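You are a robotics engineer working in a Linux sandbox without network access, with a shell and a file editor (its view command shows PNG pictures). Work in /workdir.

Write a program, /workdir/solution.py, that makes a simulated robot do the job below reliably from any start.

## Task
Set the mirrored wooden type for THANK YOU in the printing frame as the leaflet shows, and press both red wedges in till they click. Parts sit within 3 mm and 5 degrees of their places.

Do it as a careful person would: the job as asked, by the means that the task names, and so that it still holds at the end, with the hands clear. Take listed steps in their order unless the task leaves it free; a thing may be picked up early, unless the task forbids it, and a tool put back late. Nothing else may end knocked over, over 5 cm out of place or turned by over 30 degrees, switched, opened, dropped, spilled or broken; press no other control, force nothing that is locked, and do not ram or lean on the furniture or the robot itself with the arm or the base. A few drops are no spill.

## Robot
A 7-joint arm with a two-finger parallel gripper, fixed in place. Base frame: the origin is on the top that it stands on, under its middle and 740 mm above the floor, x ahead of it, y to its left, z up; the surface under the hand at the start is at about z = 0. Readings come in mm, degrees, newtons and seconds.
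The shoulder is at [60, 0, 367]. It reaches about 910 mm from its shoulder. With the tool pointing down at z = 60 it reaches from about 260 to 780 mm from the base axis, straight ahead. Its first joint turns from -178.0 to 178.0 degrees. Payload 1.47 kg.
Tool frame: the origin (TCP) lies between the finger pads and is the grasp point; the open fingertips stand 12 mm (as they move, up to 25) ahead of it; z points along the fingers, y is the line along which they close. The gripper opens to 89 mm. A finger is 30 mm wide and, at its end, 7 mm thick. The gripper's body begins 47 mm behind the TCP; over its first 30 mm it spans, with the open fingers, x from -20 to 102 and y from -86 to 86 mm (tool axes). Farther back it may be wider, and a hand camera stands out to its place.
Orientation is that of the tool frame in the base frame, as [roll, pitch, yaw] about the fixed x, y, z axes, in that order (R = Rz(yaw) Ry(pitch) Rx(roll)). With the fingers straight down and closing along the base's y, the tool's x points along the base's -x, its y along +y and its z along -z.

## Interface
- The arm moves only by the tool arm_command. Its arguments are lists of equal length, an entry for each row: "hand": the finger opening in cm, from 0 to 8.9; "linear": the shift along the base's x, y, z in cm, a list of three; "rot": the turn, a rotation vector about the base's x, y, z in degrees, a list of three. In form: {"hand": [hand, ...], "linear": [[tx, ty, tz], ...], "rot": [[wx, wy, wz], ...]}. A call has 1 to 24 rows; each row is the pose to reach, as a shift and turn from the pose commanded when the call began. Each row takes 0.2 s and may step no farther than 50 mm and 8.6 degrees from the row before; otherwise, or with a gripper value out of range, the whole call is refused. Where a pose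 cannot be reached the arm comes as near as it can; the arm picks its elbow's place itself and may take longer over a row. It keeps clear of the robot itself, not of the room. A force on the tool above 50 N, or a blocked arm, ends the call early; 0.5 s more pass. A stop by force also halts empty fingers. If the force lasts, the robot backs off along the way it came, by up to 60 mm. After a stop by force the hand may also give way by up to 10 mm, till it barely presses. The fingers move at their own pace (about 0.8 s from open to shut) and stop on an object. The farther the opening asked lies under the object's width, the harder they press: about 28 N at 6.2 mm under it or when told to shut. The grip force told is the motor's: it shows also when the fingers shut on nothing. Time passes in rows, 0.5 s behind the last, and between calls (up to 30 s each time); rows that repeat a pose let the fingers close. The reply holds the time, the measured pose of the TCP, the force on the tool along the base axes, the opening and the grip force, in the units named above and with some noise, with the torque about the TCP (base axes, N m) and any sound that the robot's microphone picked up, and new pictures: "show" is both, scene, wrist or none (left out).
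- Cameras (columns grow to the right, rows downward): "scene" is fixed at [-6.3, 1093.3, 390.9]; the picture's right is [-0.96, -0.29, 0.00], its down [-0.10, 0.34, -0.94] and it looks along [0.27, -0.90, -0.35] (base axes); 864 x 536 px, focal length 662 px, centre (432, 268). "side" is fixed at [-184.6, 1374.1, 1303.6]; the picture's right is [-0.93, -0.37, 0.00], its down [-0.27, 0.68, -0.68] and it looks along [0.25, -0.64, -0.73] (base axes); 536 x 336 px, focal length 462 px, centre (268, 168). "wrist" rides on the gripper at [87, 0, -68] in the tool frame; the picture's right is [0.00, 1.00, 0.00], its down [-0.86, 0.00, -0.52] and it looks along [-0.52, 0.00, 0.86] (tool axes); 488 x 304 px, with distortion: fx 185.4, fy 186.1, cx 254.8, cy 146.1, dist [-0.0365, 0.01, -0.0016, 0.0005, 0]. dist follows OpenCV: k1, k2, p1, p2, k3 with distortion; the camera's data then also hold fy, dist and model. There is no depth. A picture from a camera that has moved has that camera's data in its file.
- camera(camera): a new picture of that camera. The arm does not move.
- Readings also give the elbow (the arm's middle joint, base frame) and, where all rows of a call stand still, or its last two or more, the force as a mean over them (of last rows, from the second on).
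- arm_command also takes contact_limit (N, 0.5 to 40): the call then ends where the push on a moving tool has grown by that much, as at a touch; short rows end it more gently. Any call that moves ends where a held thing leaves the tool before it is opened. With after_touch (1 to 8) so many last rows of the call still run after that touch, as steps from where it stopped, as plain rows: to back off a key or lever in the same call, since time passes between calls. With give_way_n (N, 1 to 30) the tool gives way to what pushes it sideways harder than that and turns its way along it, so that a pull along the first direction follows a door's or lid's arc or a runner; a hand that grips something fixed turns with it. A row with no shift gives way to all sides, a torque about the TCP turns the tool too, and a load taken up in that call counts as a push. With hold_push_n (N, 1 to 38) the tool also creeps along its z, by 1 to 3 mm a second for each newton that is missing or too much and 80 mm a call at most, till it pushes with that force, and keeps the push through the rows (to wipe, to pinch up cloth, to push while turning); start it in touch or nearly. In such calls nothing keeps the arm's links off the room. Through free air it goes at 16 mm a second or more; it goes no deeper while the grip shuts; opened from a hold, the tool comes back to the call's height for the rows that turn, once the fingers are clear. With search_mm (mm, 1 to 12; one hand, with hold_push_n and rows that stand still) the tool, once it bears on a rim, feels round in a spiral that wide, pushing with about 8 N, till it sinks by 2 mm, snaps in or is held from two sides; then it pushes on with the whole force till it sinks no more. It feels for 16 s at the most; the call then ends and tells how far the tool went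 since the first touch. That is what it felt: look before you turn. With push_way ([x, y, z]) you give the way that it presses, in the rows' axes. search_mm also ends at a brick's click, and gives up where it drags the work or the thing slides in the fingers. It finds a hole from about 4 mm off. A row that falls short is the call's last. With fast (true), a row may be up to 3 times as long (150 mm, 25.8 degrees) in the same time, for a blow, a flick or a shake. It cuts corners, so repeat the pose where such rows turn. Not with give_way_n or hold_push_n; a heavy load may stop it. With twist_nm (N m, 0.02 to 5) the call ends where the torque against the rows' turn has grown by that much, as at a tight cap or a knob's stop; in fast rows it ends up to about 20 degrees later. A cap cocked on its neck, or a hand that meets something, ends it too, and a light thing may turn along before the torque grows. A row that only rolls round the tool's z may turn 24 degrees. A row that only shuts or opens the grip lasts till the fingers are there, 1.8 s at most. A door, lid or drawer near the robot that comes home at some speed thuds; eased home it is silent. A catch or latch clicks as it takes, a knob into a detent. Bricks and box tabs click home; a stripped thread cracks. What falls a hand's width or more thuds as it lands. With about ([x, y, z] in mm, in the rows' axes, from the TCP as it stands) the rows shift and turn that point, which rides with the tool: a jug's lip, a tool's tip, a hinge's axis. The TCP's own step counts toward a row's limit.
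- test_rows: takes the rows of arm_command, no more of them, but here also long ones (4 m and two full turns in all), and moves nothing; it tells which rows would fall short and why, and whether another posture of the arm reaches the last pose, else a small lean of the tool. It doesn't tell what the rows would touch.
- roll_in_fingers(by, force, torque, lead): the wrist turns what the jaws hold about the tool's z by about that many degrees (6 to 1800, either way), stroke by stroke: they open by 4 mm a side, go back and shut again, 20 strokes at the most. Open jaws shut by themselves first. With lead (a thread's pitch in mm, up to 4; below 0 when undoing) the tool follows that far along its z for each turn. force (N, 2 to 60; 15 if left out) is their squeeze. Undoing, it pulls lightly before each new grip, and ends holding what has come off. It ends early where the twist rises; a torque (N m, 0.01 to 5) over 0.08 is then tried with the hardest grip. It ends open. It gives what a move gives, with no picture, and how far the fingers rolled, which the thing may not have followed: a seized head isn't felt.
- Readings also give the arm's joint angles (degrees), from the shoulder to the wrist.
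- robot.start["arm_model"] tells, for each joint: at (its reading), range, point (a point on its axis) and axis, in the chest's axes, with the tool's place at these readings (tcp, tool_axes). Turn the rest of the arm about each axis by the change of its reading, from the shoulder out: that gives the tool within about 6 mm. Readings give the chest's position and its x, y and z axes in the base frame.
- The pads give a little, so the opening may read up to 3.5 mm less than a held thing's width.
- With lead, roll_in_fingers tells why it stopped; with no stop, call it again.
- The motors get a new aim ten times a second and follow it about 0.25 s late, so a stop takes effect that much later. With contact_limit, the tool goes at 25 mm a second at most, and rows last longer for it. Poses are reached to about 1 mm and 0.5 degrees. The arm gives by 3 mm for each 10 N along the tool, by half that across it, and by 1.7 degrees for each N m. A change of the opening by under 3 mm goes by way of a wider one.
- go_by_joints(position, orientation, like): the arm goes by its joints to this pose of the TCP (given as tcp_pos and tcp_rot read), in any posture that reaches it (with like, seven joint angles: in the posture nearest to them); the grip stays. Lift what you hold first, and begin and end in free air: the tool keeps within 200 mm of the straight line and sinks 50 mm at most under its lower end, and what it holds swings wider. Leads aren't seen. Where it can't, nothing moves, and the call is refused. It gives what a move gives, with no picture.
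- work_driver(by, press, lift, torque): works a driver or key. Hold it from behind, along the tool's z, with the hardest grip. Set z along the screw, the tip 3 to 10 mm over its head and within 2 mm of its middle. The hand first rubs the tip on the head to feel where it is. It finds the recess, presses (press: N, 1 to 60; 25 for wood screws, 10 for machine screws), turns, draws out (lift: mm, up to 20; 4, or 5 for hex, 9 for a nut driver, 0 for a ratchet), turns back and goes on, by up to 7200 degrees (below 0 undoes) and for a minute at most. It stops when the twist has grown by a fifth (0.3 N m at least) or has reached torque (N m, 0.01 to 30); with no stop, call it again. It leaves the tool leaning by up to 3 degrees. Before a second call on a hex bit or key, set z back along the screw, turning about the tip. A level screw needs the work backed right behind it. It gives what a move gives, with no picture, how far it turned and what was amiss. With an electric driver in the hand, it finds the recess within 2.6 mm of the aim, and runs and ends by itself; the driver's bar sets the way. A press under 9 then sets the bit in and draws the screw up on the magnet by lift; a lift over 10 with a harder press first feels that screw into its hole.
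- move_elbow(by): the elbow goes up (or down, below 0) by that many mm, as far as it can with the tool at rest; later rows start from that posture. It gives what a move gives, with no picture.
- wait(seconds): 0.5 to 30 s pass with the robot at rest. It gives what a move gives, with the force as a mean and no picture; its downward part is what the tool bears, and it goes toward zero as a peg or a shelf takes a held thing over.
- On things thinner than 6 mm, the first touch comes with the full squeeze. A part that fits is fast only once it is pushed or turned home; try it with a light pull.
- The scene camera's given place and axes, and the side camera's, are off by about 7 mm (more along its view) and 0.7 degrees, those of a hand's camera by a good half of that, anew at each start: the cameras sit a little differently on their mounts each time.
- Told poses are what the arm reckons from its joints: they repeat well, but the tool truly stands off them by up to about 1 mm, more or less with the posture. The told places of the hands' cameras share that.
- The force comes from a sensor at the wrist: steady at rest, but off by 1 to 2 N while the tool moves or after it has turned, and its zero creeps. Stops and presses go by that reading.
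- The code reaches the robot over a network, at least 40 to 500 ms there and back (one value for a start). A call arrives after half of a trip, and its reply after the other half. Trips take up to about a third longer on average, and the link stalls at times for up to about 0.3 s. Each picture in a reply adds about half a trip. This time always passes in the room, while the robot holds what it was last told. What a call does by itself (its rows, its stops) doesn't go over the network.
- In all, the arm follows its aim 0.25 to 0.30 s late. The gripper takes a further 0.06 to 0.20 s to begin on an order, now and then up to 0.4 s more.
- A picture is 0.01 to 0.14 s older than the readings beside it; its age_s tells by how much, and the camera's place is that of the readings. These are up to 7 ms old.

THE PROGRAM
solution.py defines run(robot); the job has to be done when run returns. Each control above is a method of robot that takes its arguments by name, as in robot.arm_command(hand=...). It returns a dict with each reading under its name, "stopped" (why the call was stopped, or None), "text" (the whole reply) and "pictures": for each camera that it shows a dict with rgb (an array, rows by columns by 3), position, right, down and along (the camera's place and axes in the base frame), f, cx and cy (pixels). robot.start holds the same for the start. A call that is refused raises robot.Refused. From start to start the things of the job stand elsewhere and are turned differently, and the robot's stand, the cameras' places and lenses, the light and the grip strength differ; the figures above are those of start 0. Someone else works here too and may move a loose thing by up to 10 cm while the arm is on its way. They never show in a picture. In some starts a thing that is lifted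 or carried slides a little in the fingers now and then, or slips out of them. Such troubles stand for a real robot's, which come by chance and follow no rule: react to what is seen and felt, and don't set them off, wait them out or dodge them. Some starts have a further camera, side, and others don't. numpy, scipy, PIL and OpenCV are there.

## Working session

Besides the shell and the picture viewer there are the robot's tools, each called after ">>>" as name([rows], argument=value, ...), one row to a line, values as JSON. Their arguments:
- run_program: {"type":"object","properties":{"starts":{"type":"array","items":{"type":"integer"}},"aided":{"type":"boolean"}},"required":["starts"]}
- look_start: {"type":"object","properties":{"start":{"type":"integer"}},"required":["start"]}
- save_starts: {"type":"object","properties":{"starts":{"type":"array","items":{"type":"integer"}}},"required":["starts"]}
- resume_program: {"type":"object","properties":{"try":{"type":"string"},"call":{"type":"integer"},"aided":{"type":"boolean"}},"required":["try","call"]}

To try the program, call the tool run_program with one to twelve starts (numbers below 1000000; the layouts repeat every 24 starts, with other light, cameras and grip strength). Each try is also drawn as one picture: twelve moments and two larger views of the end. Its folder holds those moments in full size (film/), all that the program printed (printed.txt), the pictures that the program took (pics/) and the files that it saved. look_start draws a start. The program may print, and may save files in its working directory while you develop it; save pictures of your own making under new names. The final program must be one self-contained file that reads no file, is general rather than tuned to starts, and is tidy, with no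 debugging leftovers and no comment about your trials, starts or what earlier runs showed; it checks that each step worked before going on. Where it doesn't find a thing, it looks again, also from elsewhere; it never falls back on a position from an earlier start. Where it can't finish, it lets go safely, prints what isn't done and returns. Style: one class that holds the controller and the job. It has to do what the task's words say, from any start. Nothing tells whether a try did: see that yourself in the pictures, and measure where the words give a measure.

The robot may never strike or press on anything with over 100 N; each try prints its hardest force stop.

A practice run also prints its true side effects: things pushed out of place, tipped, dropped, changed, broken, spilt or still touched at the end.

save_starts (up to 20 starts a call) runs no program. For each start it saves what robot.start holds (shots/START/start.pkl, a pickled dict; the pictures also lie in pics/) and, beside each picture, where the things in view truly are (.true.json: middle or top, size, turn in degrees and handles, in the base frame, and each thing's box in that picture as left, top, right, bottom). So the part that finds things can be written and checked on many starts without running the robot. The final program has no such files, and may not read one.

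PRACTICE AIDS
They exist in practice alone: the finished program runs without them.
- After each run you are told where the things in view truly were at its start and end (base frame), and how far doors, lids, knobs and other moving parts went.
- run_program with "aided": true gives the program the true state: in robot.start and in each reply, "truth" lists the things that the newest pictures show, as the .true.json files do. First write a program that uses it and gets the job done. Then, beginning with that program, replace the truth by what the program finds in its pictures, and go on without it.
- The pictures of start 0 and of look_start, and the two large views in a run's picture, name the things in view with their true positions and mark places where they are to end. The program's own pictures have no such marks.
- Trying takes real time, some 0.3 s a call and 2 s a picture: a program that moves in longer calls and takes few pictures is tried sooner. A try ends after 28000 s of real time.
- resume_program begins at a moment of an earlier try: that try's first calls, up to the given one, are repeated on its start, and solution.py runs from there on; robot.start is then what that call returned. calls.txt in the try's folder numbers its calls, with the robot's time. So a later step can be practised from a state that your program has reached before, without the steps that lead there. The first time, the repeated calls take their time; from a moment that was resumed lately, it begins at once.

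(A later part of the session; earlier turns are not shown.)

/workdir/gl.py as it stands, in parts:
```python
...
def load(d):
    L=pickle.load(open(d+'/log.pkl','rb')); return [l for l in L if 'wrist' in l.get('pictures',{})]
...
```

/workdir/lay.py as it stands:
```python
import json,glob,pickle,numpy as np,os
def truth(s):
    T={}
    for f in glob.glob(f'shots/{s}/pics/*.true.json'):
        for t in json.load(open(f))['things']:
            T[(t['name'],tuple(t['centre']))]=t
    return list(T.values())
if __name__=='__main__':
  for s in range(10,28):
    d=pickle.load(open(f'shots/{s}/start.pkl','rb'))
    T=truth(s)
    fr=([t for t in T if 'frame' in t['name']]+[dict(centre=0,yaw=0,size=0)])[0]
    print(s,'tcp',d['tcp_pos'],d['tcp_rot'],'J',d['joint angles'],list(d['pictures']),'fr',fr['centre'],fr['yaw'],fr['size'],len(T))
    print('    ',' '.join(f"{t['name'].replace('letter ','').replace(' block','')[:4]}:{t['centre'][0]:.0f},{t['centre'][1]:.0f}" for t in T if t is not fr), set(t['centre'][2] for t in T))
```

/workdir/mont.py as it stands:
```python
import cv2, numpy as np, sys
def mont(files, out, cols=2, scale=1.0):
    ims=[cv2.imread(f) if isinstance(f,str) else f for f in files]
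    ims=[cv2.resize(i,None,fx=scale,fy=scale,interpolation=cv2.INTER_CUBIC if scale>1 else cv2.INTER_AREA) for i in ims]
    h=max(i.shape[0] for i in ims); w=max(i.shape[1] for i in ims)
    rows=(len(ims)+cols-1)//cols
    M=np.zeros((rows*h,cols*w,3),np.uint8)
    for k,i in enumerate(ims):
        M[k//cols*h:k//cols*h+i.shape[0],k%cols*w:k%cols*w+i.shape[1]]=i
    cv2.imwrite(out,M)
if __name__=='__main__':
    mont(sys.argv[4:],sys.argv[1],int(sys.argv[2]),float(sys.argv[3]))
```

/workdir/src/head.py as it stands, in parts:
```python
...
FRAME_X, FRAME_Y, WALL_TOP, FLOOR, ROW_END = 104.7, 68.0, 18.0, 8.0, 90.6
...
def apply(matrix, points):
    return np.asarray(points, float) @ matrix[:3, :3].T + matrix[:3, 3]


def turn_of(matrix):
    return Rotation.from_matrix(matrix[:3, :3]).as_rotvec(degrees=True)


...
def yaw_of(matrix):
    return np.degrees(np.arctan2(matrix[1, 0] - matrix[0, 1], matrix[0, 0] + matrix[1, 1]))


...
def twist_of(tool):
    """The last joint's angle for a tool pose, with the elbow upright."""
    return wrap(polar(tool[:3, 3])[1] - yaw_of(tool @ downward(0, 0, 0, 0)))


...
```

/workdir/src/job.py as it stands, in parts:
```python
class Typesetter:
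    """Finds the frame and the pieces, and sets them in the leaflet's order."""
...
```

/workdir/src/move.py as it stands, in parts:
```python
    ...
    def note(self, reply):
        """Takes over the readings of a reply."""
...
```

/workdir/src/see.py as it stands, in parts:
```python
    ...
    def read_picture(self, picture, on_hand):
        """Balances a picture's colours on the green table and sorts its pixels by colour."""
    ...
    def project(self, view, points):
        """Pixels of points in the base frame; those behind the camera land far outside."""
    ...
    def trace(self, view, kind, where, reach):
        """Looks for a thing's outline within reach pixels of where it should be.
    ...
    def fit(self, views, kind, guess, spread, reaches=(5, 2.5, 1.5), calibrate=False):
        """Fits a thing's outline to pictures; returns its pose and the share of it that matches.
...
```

```bash
cd /workdir; cut -c1-330 runs/008_start8/printed.txt | head -90
```

```text
[0] survey [100. 428.] -94.00 0.77631205 [356. 504.] -92.00 0.86979717
[17] calibrated [ 95.8 429. ] -89.78 0.76 [-0.6 -5.9 -5.1] [0.  0.2 0.2]
[17]   stock  0 leads [(97, 753), (225, 737), (-278, 529), (74, 623), (214, 648), (217, 570), (-29, 343), (254, 437), (236, 299), (103, 124), (297, 189), (-181, -171), (401, -159)]
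[17]   stock D(246,445,0.90) A(205,551,0.90) U(214,639,0.86) Y(233,291,0.88) T(282,518,0.85) O(229,725,0.78) w(161,623,0.72) 7 leads [(454, -208), (297, 177), (282, 360), (101, 730), (89, 611), (401, -159), (-181, -171), (103, 124), (-29, 343), (-278, 529)]
[17]   stock  7 leads [(101, 749), (78, 620), (-30, 339), (288, 367), (304, 186), (316, -204), (-278, 529), (103, 124), (-181, -171), (401, -159), (454, -208)]
[17]   stock N(-30,335,0.95) 8 leads [(91, 744), (281, 366), (64, 611), (298, 176), (454, -208), (401, -159), (-181, -171), (103, 124), (-278, 529), (316, -204)]
[17]   stock A(207,553,0.91) U(217,640,0.88) N(-30,334,0.86) T(285,518,0.86) K(75,613,0.93) w(162,626,0.83) w(284,362,0.71) 10 leads [(298, 177), (316, -204), (-278, 529), (103, 124), (-181, -171), (401, -159), (454, -208), (91, 744)]
[17]   stock D(248,446,0.93) T(284,518,0.96) w(283,363,0.73) 10 leads [(257, -197), (300, 178), (101, 733), (454, -208), (401, -159), (-181, -171), (103, 124), (-278, 529), (316, -204)]
[17]   stock D(248,447,0.92) 10 leads [(-253, 528), (100, 738), (-246, 241), (316, -204), (103, 124), (-181, -171), (401, -159), (454, -208), (300, 178), (257, -197)]
[22]   stock T(283,517,0.94) D(247,445,0.90) U(215,640,0.86) 10 leads [(101, 737), (257, -197), (300, 178), (454, -208), (401, -159), (-181, -171), (103, 124), (316, -204), (-246, 241), (-253, 528)]
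[22] pick T [282.9 517.2   0. ] 116.42 0.94 open 56.00 twist 130.03 stage False
[35]   grip [-0.   0.1  1.6] [-0.   0.9  0.4] 0.81
[35]   frame [-1.2 -0.2  1.3] -0.30 0.73
[35]   seat room 0.38 aside 0
[40]   depth 5.87 [-0.4 -0.3 -0.3]
[43]   home [-0.2  0.2  1.7] [-0.4  1.3  2.7] 
[46]   frame [-0.5  0.5  2. ] -0.00 0.79
[46]   sits T [ 1.5 -0.4] 0.40 0.95
[46] search H [103.7 124.   12. ] 10 3 8
[46] search H [300.8 178.7  12. ] 9 3 8
[48]   stock H(297,177,0.92) Y(230,292,0.92) L(97,112,0.75) L(124,109,0.77) 12 leads [(163, -198), (435, -197), (-253, 528), (-246, 241), (316, -204), (-181, -171), (401, -159), (257, -197), (101, 737)]
[52]   stock H(298,177,0.93) 12 leads [(173, -194), (101, 737), (257, -197), (401, -159), (-181, -171), (316, -204), (-246, 241), (-253, 528), (435, -197)]
[52] pick H [297.8 177.1   0. ] 131.42 0.93 open 56.00 twist -94.45 stage False
[63]   grip [-0.1 -0.1  2.1] [-0.  -3.6  0.1] 0.69
[63]   frame [ 1.2 -0.6  1.1] 0.11 0.73
[63]   seat room -0.86 aside 0
H: the piece has slid in the fingers.
[63] put down [-53.6 425.1   0. ] -65.11
[73]   stock H(-53,425,0.95) N(-30,335,0.79) 12 leads [(-259, 351), (435, -197), (-253, 528), (-246, 241), (316, -204), (-181, -171), (401, -159), (257, -197), (101, 737), (173, -194)]
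[73] pick H [-52.9 424.8   0. ] 115.30 0.95 open 56.00 twist -10.38 stage False
[83]   grip [-1.3 -0.4  2. ] [-0.  -0.4  0.3] 0.79
[83]   frame [-0.7  0.3  1.3] -0.00 0.73
[83]   seat room 0.20 aside 0
[88]   depth 6.48 [-0.2 -0.1 -0.2]
[91]   home [-0.7 -0.3  2.2] [-0.6  1.2  3.3] 
[94]   frame [-2.   1.   2.9] -0.11 0.79
[94]   sits H [ 2.4 -1.2] 0.22 0.96
H: the piece does not sit right.
[94]   stock D(247,447,0.89) w(282,363,0.81) 10 leads [(129, 386), (173, -194), (101, 737), (257, -197), (401, -159), (-181, -171), (316, -204), (-246, 241), (-253, 528), (435, -197), (-259, 351)]
[94] search H [129.3 386.    8. ] 11 2 8
[96]   stock D(247,446,0.93) 10 leads [(-260, 254), (-259, 351), (435, -197), (-253, 528), (316, -204), (-181, -171), (401, -159), (257, -197), (101, 737), (173, -194)]
[96] search H [101.1 737.3  12. ] 10 2 8
[102]   stock K(76,611,0.95) E(99,743,0.92) U(218,638,0.86) w(163,623,0.79) 11 leads [(173, -194), (257, -197), (401, -159), (-181, -171), (316, -204), (-253, 528), (435, -197), (-259, 351), (-260, 254)]
[102] search H [-253.1  528.1   12. ] 9 2 8
[105]   stock  11 leads [(-260, 254), (-259, 351), (435, -197), (316, -204), (-181, -171), (401, -159), (257, -197), (173, -194)]
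[105] search H [-259.2  351.9   12. ] 8 2 8
[108]   stock  11 leads [(173, -194), (257, -197), (401, -159), (-181, -171), (316, -204), (435, -197), (-260, 254)]
[108] search H [-261.   254.4   12. ] 7 2 8
[110]   stock  11 leads [(435, -197), (316, -204), (-181, -171), (401, -159), (257, -197), (173, -194)]
[110] search H [-181.6 -171.9   12. ] 6 2 8
[123]   stock  11 leads [(173, -194), (257, -197), (401, -159), (316, -204), (435, -197)]
[123] search H [ 173.2 -194.1   12. ] 5 2 8
[127]   stock  11 leads [(435, -197), (316, -204), (401, -159), (257, -197)]
[127] search H [ 257.5 -197.4   12. ] 4 2 8
[131]   stock  11 leads [(401, -159), (316, -204), (435, -197)]
[131] search H [ 316.9 -205.    12. ] 3 2 8
[135]   stock  11 leads [(435, -197), (401, -159)]
[135] search H [ 401.7 -159.8   12. ] 2 2 8
[138]   stock  11 leads [(435, -197)]
[138] search H [ 435.7 -197.6   12. ] 1 2 8
[141]   stock  11 leads []
[141]   stock  11 leads [(-278, 529), (-180, -171), (402, -160)]
[141] search H [ 402.7 -160.2   12. ] 3 2 8
[144]   stock  11 leads [(-180, -171), (-278, 529)]
[144] search H [-180.8 -171.8   12. ] 2 2 8
[150]   stock  11 leads [(-278, 529)]
[150] search H [-278.4  529.3   12. ] 1 2 8
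[160]   !! t: 159.8; tcp_pos: [489.3, -84.3, 338.3]; tcp_rot: [179.7, -3.7, 36.2]; force: [-0.3, 0.2, -1.2]; torque: [-0.01, 0.0, -0.04]; gripper_width: 88.0; finger_force: 0.0; joint angles: [-45.3, -10.0, 31.2, 124.9, 8.9, 61.3, -54.7]; elbow: [75.0, 24.1, 663.1]; joints allow a turn about the tool's z of: [270.0, -120.0]; che
H: the arm was stopped (stopped in row 14: the force on the tool passed its limit at 59 N (the readings are from after the stop); the commanded pose is now the measured one).
[160]   stock  11 leads []
[160]   stock  11 leads [(-278, 529), (-181, -171), (402, -159)]
[160] search H [ 402.5 -160.    12. ] 3 2 8
[167]   stock  11 leads [(-181, -171), (-278, 529)]
[167] search H [-181.6 -171.5   12. ] 2 2 8
[174]   stock  11 leads [(-278, 529)]
[174] search H [-278.5  529.6   12. ] 1 2 8
[184]   !! t: 184.0; tcp_pos: [479.2, -112.1, 337.5]; tcp_rot: [-179.4, -2.9, 23.2]; force: [-0.5, 0.1, -0.9]; torque: [-0.01, -0.02, -0.04]; gripper_width: 88.0; finger_force: 0.1; joint angles: [-39.3, -9.2, 22.0, 124.8, 6.6, 62.1, -43.7]; elbow: [74.0, 13.9, 664.1]; joints allow a turn about the tool's z of: [220.0, -130.0]; 
H: the arm was stopped (stopped in row 13: the force on the tool passed its limit at 50 N (the readings are from after the stop); the commanded pose is now the measured one).
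[184]   stock  11 leads []
[184]   stock  11 leads [(-278, 529), (-180, -172), (402, -159)]
[184] search H [ 402.8 -159.8   12. ] 3 2 8
[191]   stock  11 leads [(-180, -172), (-278, 529)]
[191] search H [-180.9 -172.1   12. ] 2 2 8
[198]   stock  11 leads [(-278, 529)]
[198] search H [-278.4  529.5   12. ] 1 2 8
[207]   !! t: 207.3; tcp_pos: [473.6, -125.8, 338.4]; tcp_rot: [-179.1, -2.5, 13.2]; force: [-0.5, 0.2, -1.2]; torque: [-0.02, -0.03, -0.04]; gripper_width: 88.0; finger_force: 0.1; joint angles: [-38.3, -9.2, 19.3, 124.8, 5.8, 62.4, -35.0]; elbow: [73.1, 12.1, 663.9]; joints allow a turn about the tool's z of: [210.0, -140.0]; 
H: the arm was stopped (stopped in row 13: the force on the tool passed its limit at 50 N (the readings are from after the stop); the commanded pose is now the measured one).
[207]   stock  11 leads []
[207]   stock  11 leads [(-278, 529), (-180, -172), (401, -159)]
[207] search H [ 401.6 -159.8   12. ] 3 2 8
```

View /workdir/runs/008_start8/film.png

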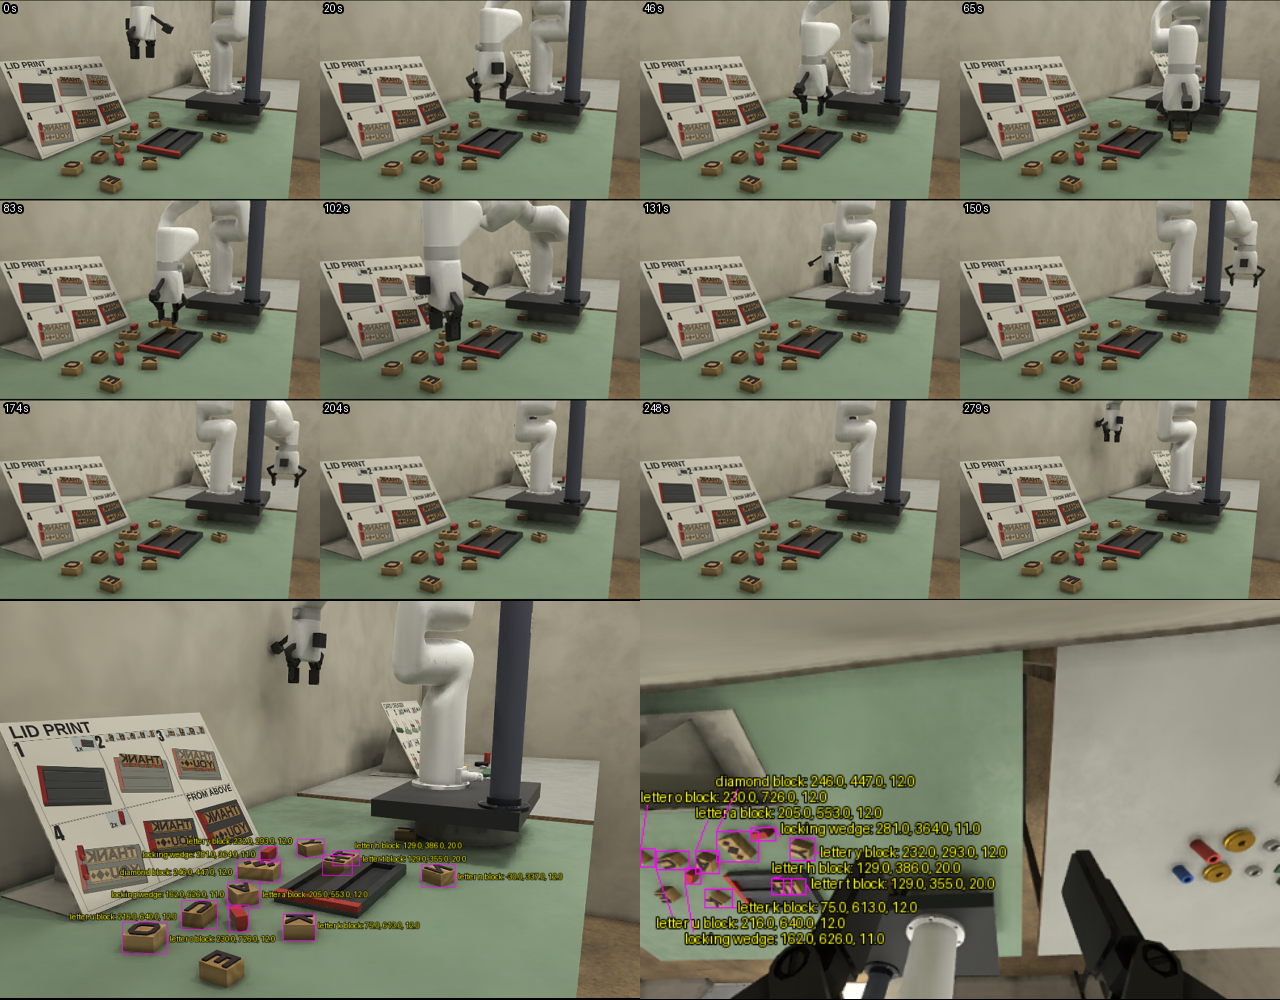

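```bash
cd /workdir
cat > tv.py <<'E'
import sys,pickle,time,glob,json,os
exec(''.join(open(f'/workdir/src/{n}.py').read() for n in ('head','job','plan','move','see')))
from lay import truth
from mont import mont
np.set_printoptions(suppress=True,linewidth=200,precision=2)
def debug(*a): print(*a)
class Fake:
    class Refused(Exception): pass
    def __init__(s,start): s.start=start
v=Typesetter(Fake(pickle.load(open('/workdir/shots/0/start.pkl','rb'))))
def views(d):
    v.note(d)
    out={}
    for n,p in d['pictures'].items(): out[n]=v.read_picture(p,n=='wrist'); out[n].rgb=p['rgb']
    return out
def runviews(run,n=None):
    run=glob.glob(f'/workdir/runs/{run:03d}_*')[0]
    st=pickle.load(open(run+'/state.pkl','rb')); v.mount,v.frame,v.sheet=st['mount'],st['frame'],st['sheet']
    fs=sorted(glob.glob(run+'/pics/*_wrist.png'))[1:]; out=[]
    assert len(fs)==len(st['tools']),(len(fs),len(st['tools']))
    for f,(tool,op,told) in list(zip(fs,st['tools']))[:n]:
        p=json.load(open(f[:-4]+'.json')); p['rgb']=cv2.imread(f)[...,::-1].copy()
        p=dict(p,position=told[:3,3],right=told[:3,0],down=told[:3,1],along=told[:3,2])
        v.tool,v.width=tool,op
        w=v.read_picture(p,True); w.rgb=p['rgb']; w.name=os.path.basename(f); out.append(w)
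    return out
def classes(w):
    im=np.zeros(w.shape+(3,),np.uint8)
    for n,c in (('grey',(70,70,70)),('paper',(230,230,230)),('cloth',(60,160,60)),('wood',(40,170,240)),('red',(0,0,255))): im[w.colour[n]]=c
    e=cv2.Canny(w.hidden.astype(np.uint8)*255,50,100)>0; im[e]=(255,0,255)
    return im
def overlay(w,items,k=5,half=45,reach=2):
    if half:
        c=v.project(w,apply(items[0][1],[[0,0,11]]))[0]; x0,y0=int(c[0])-half,int(c[1])-half
        pad=cv2.copyMakeBorder(w.rgb[...,::-1],400,400,400,400,cv2.BORDER_CONSTANT)
        im=pad[y0+400:y0+400+2*half,x0+400:x0+400+2*half]
    else: x0=y0=0; im=w.rgb[...,::-1]
    im=cv2.resize(im,None,fx=k,fy=k,interpolation=cv2.INTER_CUBIC)
    for kind,where in items:
        hit,n=v.trace(w,kind,where,reach)
        for P,col in ((v.project(w,apply(where,hit[:,:3])),(255,255,0)),(hit[:,3:5],(0,255,255))):
            for p in P: cv2.circle(im,tuple(int(round(a)) for a in (p-(x0,y0)+.5)*k-.5),1,col,-1)
    return im
E
cat runs/008_start8/pics/00[1-9]_wrist.json | head -40; ls runs/008_start8/pics | head -30
cat > t6.py <<'E'
exec(open('tv.py').read())
for s in range(24):
    T=truth(s)+(truth(s+24) if s<4 else [])
    lf=[t for t in T if 'leaflet' in t['name']]; fr=[t for t in T if 'frame' in t['name']]
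    F,S=pickle.load(open(f'shots/{s}/c.pkl','rb'))
    P=np.array([apply(inv(S),t['centre']) for t in T if t['size'][2]<30 and 'frame' not in t['name']])
    Q=np.array([apply(inv(F),t['centre']) for t in T if t['size'][2]<30 and 'frame' not in t['name']])
    print(s,'sheet',S[:2,3],round(yaw_of(S)),'frame yaw',round(yaw_of(F)),'frame in sheet',apply(inv(S),F[:3,3])[:2],'base in sheet',apply(inv(S),[60,0,0])[:2],'blocks x',P[:,0].min().round(),P[:,0].max().round(),'y',P[:,1].min().round(),P[:,1].max().round(),'far',norm(Q[:,:2],axis=1).max().round())
E
python3 t6.py
```

```text
{"position": [-43.1, 300.4, 284.3], "right": [-0.57, 0.8218, -0.0005], "down": [0.7031, 0.488, 0.5171], "along": [0.4251, 0.2944, -0.8559], "f": 185.4, "cx": 254.8, "cy": 146.1, "fy": 186.1, "dist": [-0.0365, 0.01, -0.0016, 0.0005, 0], "model": "radial", "age_s": 0.077}{"position": [21.5, 538.0, 189.0], "right": [0.7095, 0.7047, 0.0027], "down": [0.603, -0.6091, 0.5152], "along": [0.3647, -0.3639, -0.8571], "f": 185.4, "cx": 254.8, "cy": 146.1, "fy": 186.1, "dist": [-0.0365, 0.01, -0.0016, 0.0005, 0], "model": "radial", "age_s": 0.1}{"position": [220.2, 574.3, 276.4], "right": [0.7051, -0.7091, -0.0019], "down": [-0.6073, -0.6053, 0.5146], "along": [-0.366, -0.3617, -0.8575], "f": 185.4, "cx": 254.8, "cy": 146.1, "fy": 186.1, "dist": [-0.0365, 0.01, -0.0016, 0.0005, 0], "model": "radial", "age_s": 0.091}000_scene.json
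000_scene.png
000_side.json
000_side.png
000_wrist.json
000_wrist.png
003_wrist.json
003_wrist.png
005_wrist.json
005_wrist.png
008_wrist.json
008_wrist.png
010_wrist.json
010_wrist.png
014_wrist.json
014_wrist.png
023_wrist.json
023_wrist.png
031_wrist.json
031_wrist.png
034_wrist.json
034_wrist.png
038_wrist.json
038_wrist.png
046_wrist.json
046_wrist.png
054_wrist.json
054_wrist.png
063_wrist.json
063_wrist.png
0 sheet [448. 364.] -96 frame yaw -90 frame in sheet [  58.17 -247.27] base in sheet [ 402.56 -347.83] blocks x -253.0 436.0 y -426.0 -19.0 far 378.0
1 sheet [504. 488.] 0 frame yaw -1 frame in sheet [-100. -236.] base in sheet [-444. -488.] blocks x -399.0 231.0 y -407.0 40.0 far 377.0
2 sheet [404. 456.] -86 frame yaw -90 frame in sheet [  57.96 -260.68] base in sheet [ 430.89 -374.97] blocks x -349.0 336.0 y -412.0 -5.0 far 407.0
3 sheet [316. 416.] -87 frame yaw -90 frame in sheet [ -23.5  -219.07] base in sheet [ 402.03 -277.42] blocks x -340.0 289.0 y -326.0 -11.0 far 352.0
4 sheet [604.  56.] -135 frame yaw -135 frame in sheet [  -8.49 -234.76] base in sheet [ 424.26 -345.07] blocks x -328.0 300.0 y -457.0 -30.0 far 356.0
5 sheet [ 532. -160.] -140 frame yaw -135 frame in sheet [   4.79 -249.43] base in sheet [ 258.73 -425.96] blocks x -388.0 318.0 y -393.0 -56.0 far 406.0
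6 sheet [508. 280.] -89 frame yaw -90 frame in sheet [ -60.67 -266.98] base in sheet [ 272.14 -452.82] blocks x -312.0 271.0 y -362.0 -48.0 far 344.0
7 sheet [472. 352.] -88 frame yaw -89 frame in sheet [  63.86 -234.37] base in sheet [ 337.41 -424.03] blocks x -263.0 318.0 y -405.0 60.0 far 440.0
8 sheet [356. 504.] -92 frame yaw -94 frame in sheet [  84.89 -253.19] base in sheet [ 514.02 -278.23] blocks x -217.0 398.0 y -380.0 -47.0 far 325.0
9 sheet [336. 564.] -86 frame yaw -90 frame in sheet [  18.89 -245.92] base in sheet [ 543.37 -314.67] blocks x -297.0 332.0 y -362.0 -36.0 far 323.0
10 sheet [472. 424.] -89 frame yaw -90 frame in sheet [  -8.12 -235.89] base in sheet [ 416.75 -419.34] blocks x -264.0 207.0 y -386.0 -59.0 far 301.0
11 sheet [636.  24.] -133 frame yaw -135 frame in sheet [  81.01 -192.45] base in sheet [ 410.38 -404.89] blocks x -271.0 424.0 y -348.0 22.0 far 404.0
12 sheet [ 372. -492.] 180 frame yaw 180 frame in sheet [ -52. -248.] base in sheet [ 312. -492.] blocks x -475.0 257.0 y -386.0 -69.0 far 424.0
13 sheet [564.  12.] -138 frame yaw -135 frame in sheet [  43.95 -244.11] base in sheet [ 382.57 -328.32] blocks x -256.0 283.0 y -434.0 -42.0 far 353.0
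14 sheet [428. 224.] -134 frame yaw -135 frame in sheet [  24.03 -243.7 ] base in sheet [ 416.77 -109.11] blocks x -310.0 250.0 y -449.0 -17.0 far 404.0
15 sheet [456.   0.] -135 frame yaw -135 frame in sheet [-104.65 -229.1 ] base in sheet [ 280.01 -280.01] blocks x -403.0 207.0 y -326.0 -8.0 far 319.0
16 sheet [400. 556.] -91 frame yaw -90 frame in sheet [  84.46 -254.56] base in sheet [ 561.85 -330.24] blocks x -235.0 395.0 y -370.0 -46.0 far 319.0
17 sheet [616.  80.] -138 frame yaw -135 frame in sheet [ 125.42 -231.34] base in sheet [ 466.72 -312.59] blocks x -108.0 438.0 y -409.0 43.0 far 317.0
18 sheet [488. 264.] -90 frame yaw -90 frame in sheet [ -16. -248.] base in sheet [ 264. -428.] blocks x -401.0 373.0 y -266.0 -46.0 far 400.0
19 sheet [476. 248.] -88 frame yaw -90 frame in sheet [ -36.08 -230.88] base in sheet [ 233.33 -424.4 ] blocks x -472.0 298.0 y -358.0 -57.0 far 440.0
20 sheet [500. 488.] -7 frame yaw 0 frame in sheet [  49.59 -239.74] base in sheet [-377.25 -537.99] blocks x -348.0 320.0 y -295.0 -52.0 far 422.0
21 sheet [ 232. -496.] 174 frame yaw 180 frame in sheet [ -21.4  -255.64] base in sheet [ 222.9 -475.3] blocks x -452.0 235.0 y -427.0 -67.0 far 432.0
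22 sheet [432. 400.] -1 frame yaw 0 frame in sheet [  92.52 -258.42] base in sheet [-364.96 -406.43] blocks x -256.0 295.0 y -387.0 -41.0 far 411.0
23 sheet [ 540. -148.] -138 frame yaw -135 frame in sheet [  12.43 -237.26] base in sheet [ 257.68 -431.17] blocks x -366.0 360.0 y -366.0 -63.0 far 385.0
```

```bash
cd /workdir; python3 - <<'E'
import cv2,glob
from mont import mont
ims=[]
for s in range(24):
    im=cv2.imread(glob.glob(f'shots/{s}/pics/*scene.png')[0]); im=cv2.resize(im,(480,298),interpolation=cv2.INTER_AREA); cv2.putText(im,str(s),(5,22),0,.8,(0,255,255),2); ims.append(im)
mont(ims[:12],'v/a.png',3,1); mont(ims[12:],'v/b.png',3,1)
E
```

```text
(no output)
```

View /workdir/v/a.png

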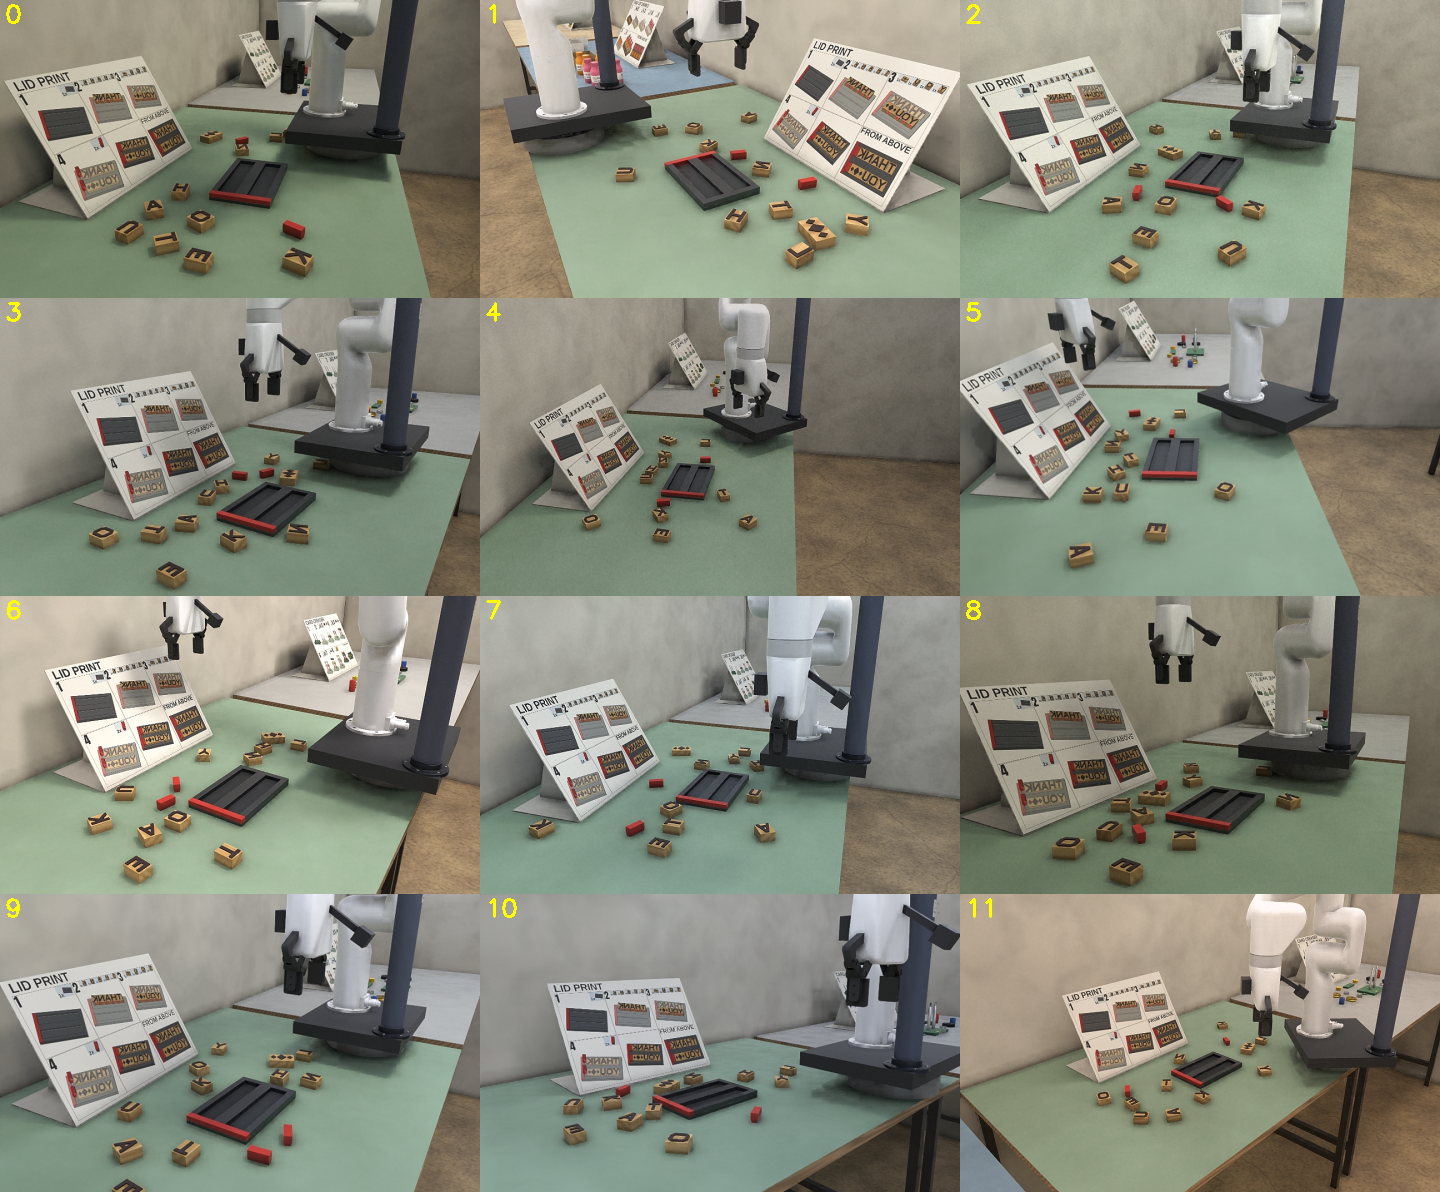

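View /workdir/v/b.png

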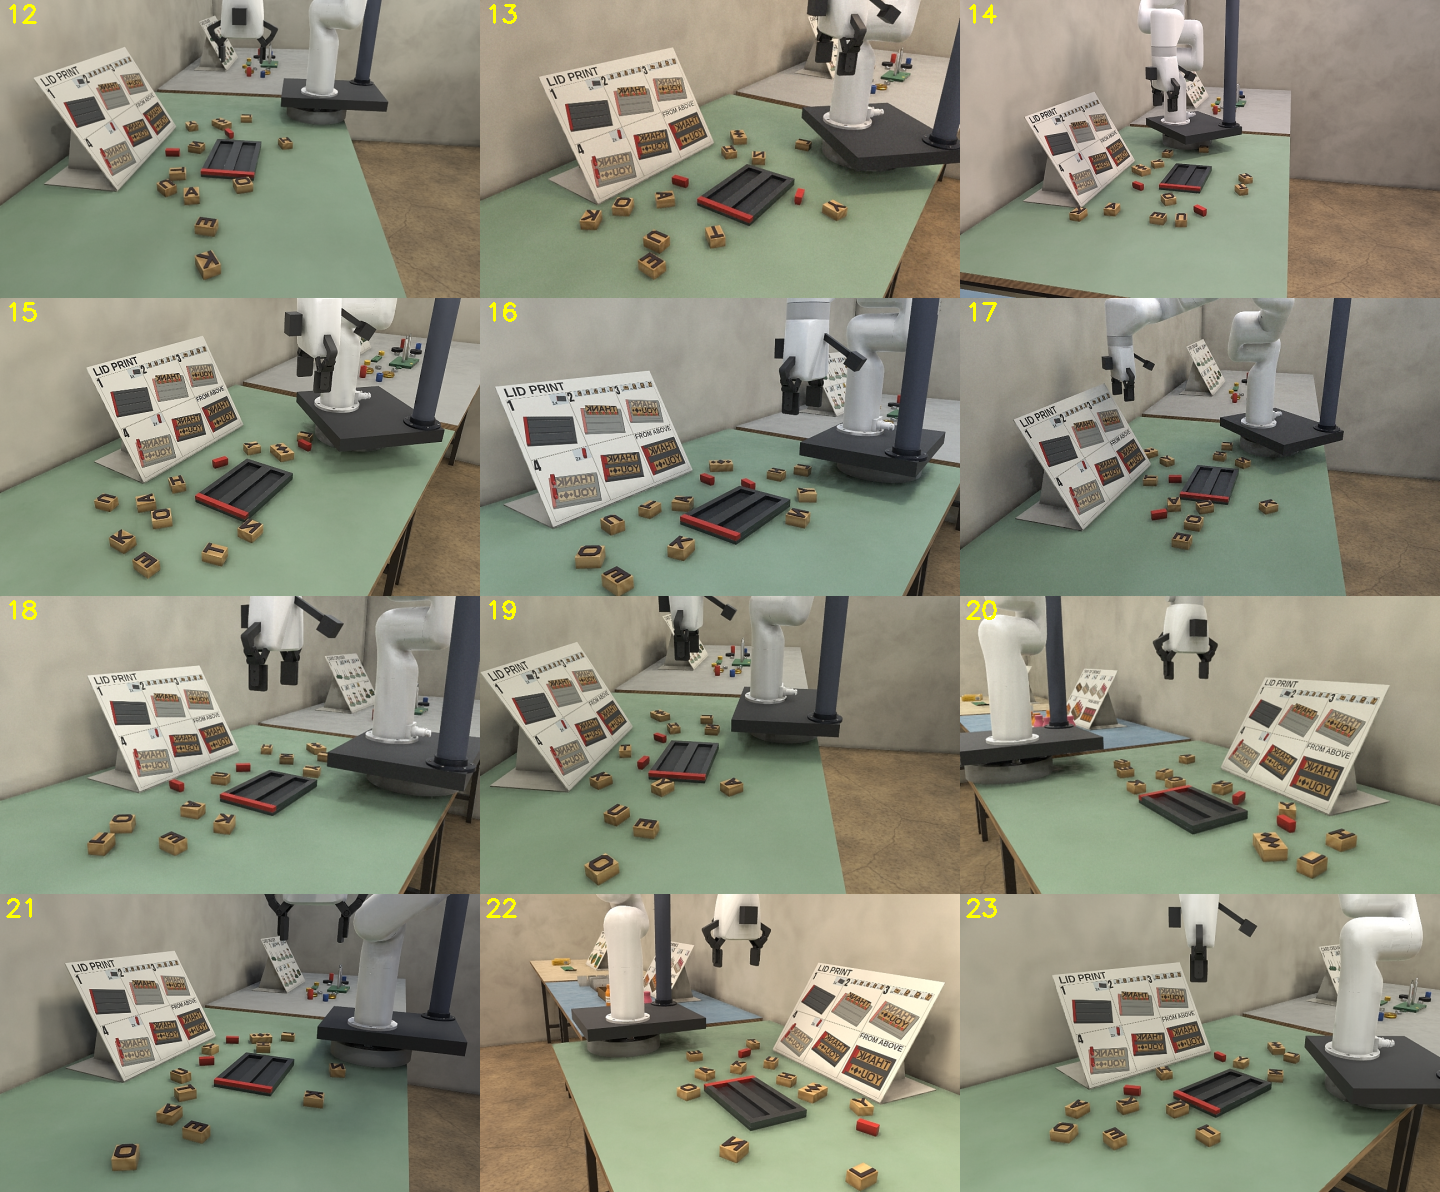

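```bash
cd /workdir; cat > t7.py <<'E'
exec(open('tv.py').read())
W=runviews(8,16)
F=v.frame.copy(); M=v.mount.copy()
for i,w in enumerate(W): print(i,w.name,w.tool[:3,3],round(twist_of(w.tool)),v.fit([w],'frame',F,(3,3,1,0,0,1))[1])
def cal(ix):
    v.mount=M.copy()
    f,q=v.fit([W[i] for i in ix],'frame',F,(20,20,0,0,0,3),(6,3,2,1.5,1.5),True); print(ix,f[:2,3],round(yaw_of(f),2),round(q,2),v.mount[:3,3],turn_of(v.mount)); return f
cal([0,1,2,3]); cal([1,3]); cal([5,6,9,12,13]); f=cal([0,1,2,3,4,5,6,9,12,13,14,15])
mont([overlay(W[i],[('frame',f)],2,0) for i in (0,1,2,3,6,13)],'v/a.png',2,.85)
# residuals by edge
for i in (0,1,2,3,5,6,13):
    w=W[i]; hit,n=v.trace(w,'frame',f,2)
    r=((hit[:,3:5]-v.project(w,apply(f,hit[:,:3])))*hit[:,5:]).sum(1); R={}
    for h,e in zip(hit,r):
        k=('X%+d'%round(h[0]) if min(abs(abs(h[0])-FRAME_X),abs(h[0]+ROW_END))<.01 else 'Y%+d'%round(h[1]))+'z%d'%round(h[2]) 
        R.setdefault(k,[]).append(e)
    print(i,{k:(len(a),round(float(np.median(a)),2)) for k,a in R.items() if len(a)>4})
E
python3 t7.py
```

```text
0 003_wrist.png [ 28.2 350.4 215.9] -120 0.9835164835164835
1 005_wrist.png [ 82.2 477.2 120.5] -47 0.8493723849372385
2 008_wrist.png [158.7 514.1 208. ] 34 0.688
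3 010_wrist.png [128.1 375.6 138.3] 115 0.4913294797687861
4 014_wrist.png [285.  515.8  91.3] 130 0.9117647058823529
5 023_wrist.png [129.4 360.1  80.7] -11 0.6276595744680851
6 031_wrist.png [129.  356.6  98.1] -10 0.8173076923076923
7 034_wrist.png [323.4 202.5 129.5] -9 0.4675324675324675
8 038_wrist.png [296.5 179.   91. ] -94 0.0
9 046_wrist.png [129.2 392.   81.2] -10 0.6288659793814433
10 054_wrist.png [-52.6 423.7  91.7] -10 0.8050847457627118
11 063_wrist.png [129.7 390.6  80.7] -10 0.6391752577319587
12 072_wrist.png [129.5 385.3  98.1] -10 0.7894736842105263
13 073_wrist.png [129.5 385.3  98.1] -10 0.7610619469026548
14 075_wrist.png [129.1 418.5 129.9] -9 0.7862595419847328
15 078_wrist.png [ 83.5 710.1 129.8] -149 0.0
[0, 1, 2, 3] [ 95.81 428.97] -89.81 0.76 [-0.62 -5.83 -5.07] [0.05 0.19 0.22]
[1, 3] [ 95.76 428.76] -89.87 0.7 [-1.25 -6.05 -4.78] [-0.03  0.31  0.34]
[5, 6, 9, 12, 13] [ 97.52 419.26] -90.38 0.76 [-1.13 -0.86  1.02] [-0.94  0.75  0.15]
[0, 1, 2, 3, 4, 5, 6, 9, 12, 13, 14, 15] [ 95.88 428.8 ] -90.18 0.71 [ 0.26 -5.38 -4.14] [0.09 0.03 0.48]
0 {'Y-68z0': (52, -0.49), 'X+105z0': (33, -0.31), 'Y+68z18': (52, -0.2), 'X-105z18': (34, -0.1)}
1 {'Y-68z0': (52, -0.48), 'X+105z18': (23, -0.02), 'Y+68z18': (52, -0.22), 'X-105z0': (34, 1.59), 'X-91z18': (34, 0.09), 'X-105z8': (34, -0.24)}
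2 {'Y-68z18': (52, 0.02), 'X+105z18': (34, -0.04), 'Y+68z0': (9, -0.09), 'X-105z0': (34, 0.96), 'X-91z18': (34, 0.02), 'X-105z8': (33, -0.48)}
3 {'Y-68z18': (50, -0.08), 'X-105z18': (25, -0.03)}
5 {'Y-68z18': (36, 0.16), 'X+105z18': (14, -0.2), 'Y+68z18': (11, 0.08)}
6 {'Y-68z18': (36, -0.04), 'X+105z18': (34, -0.07), 'Y+68z18': (14, 0.73)}
13 {'Y-68z18': (43, -0.06), 'X+105z18': (27, -0.25), 'Y+68z18': (20, 0.89)}
```

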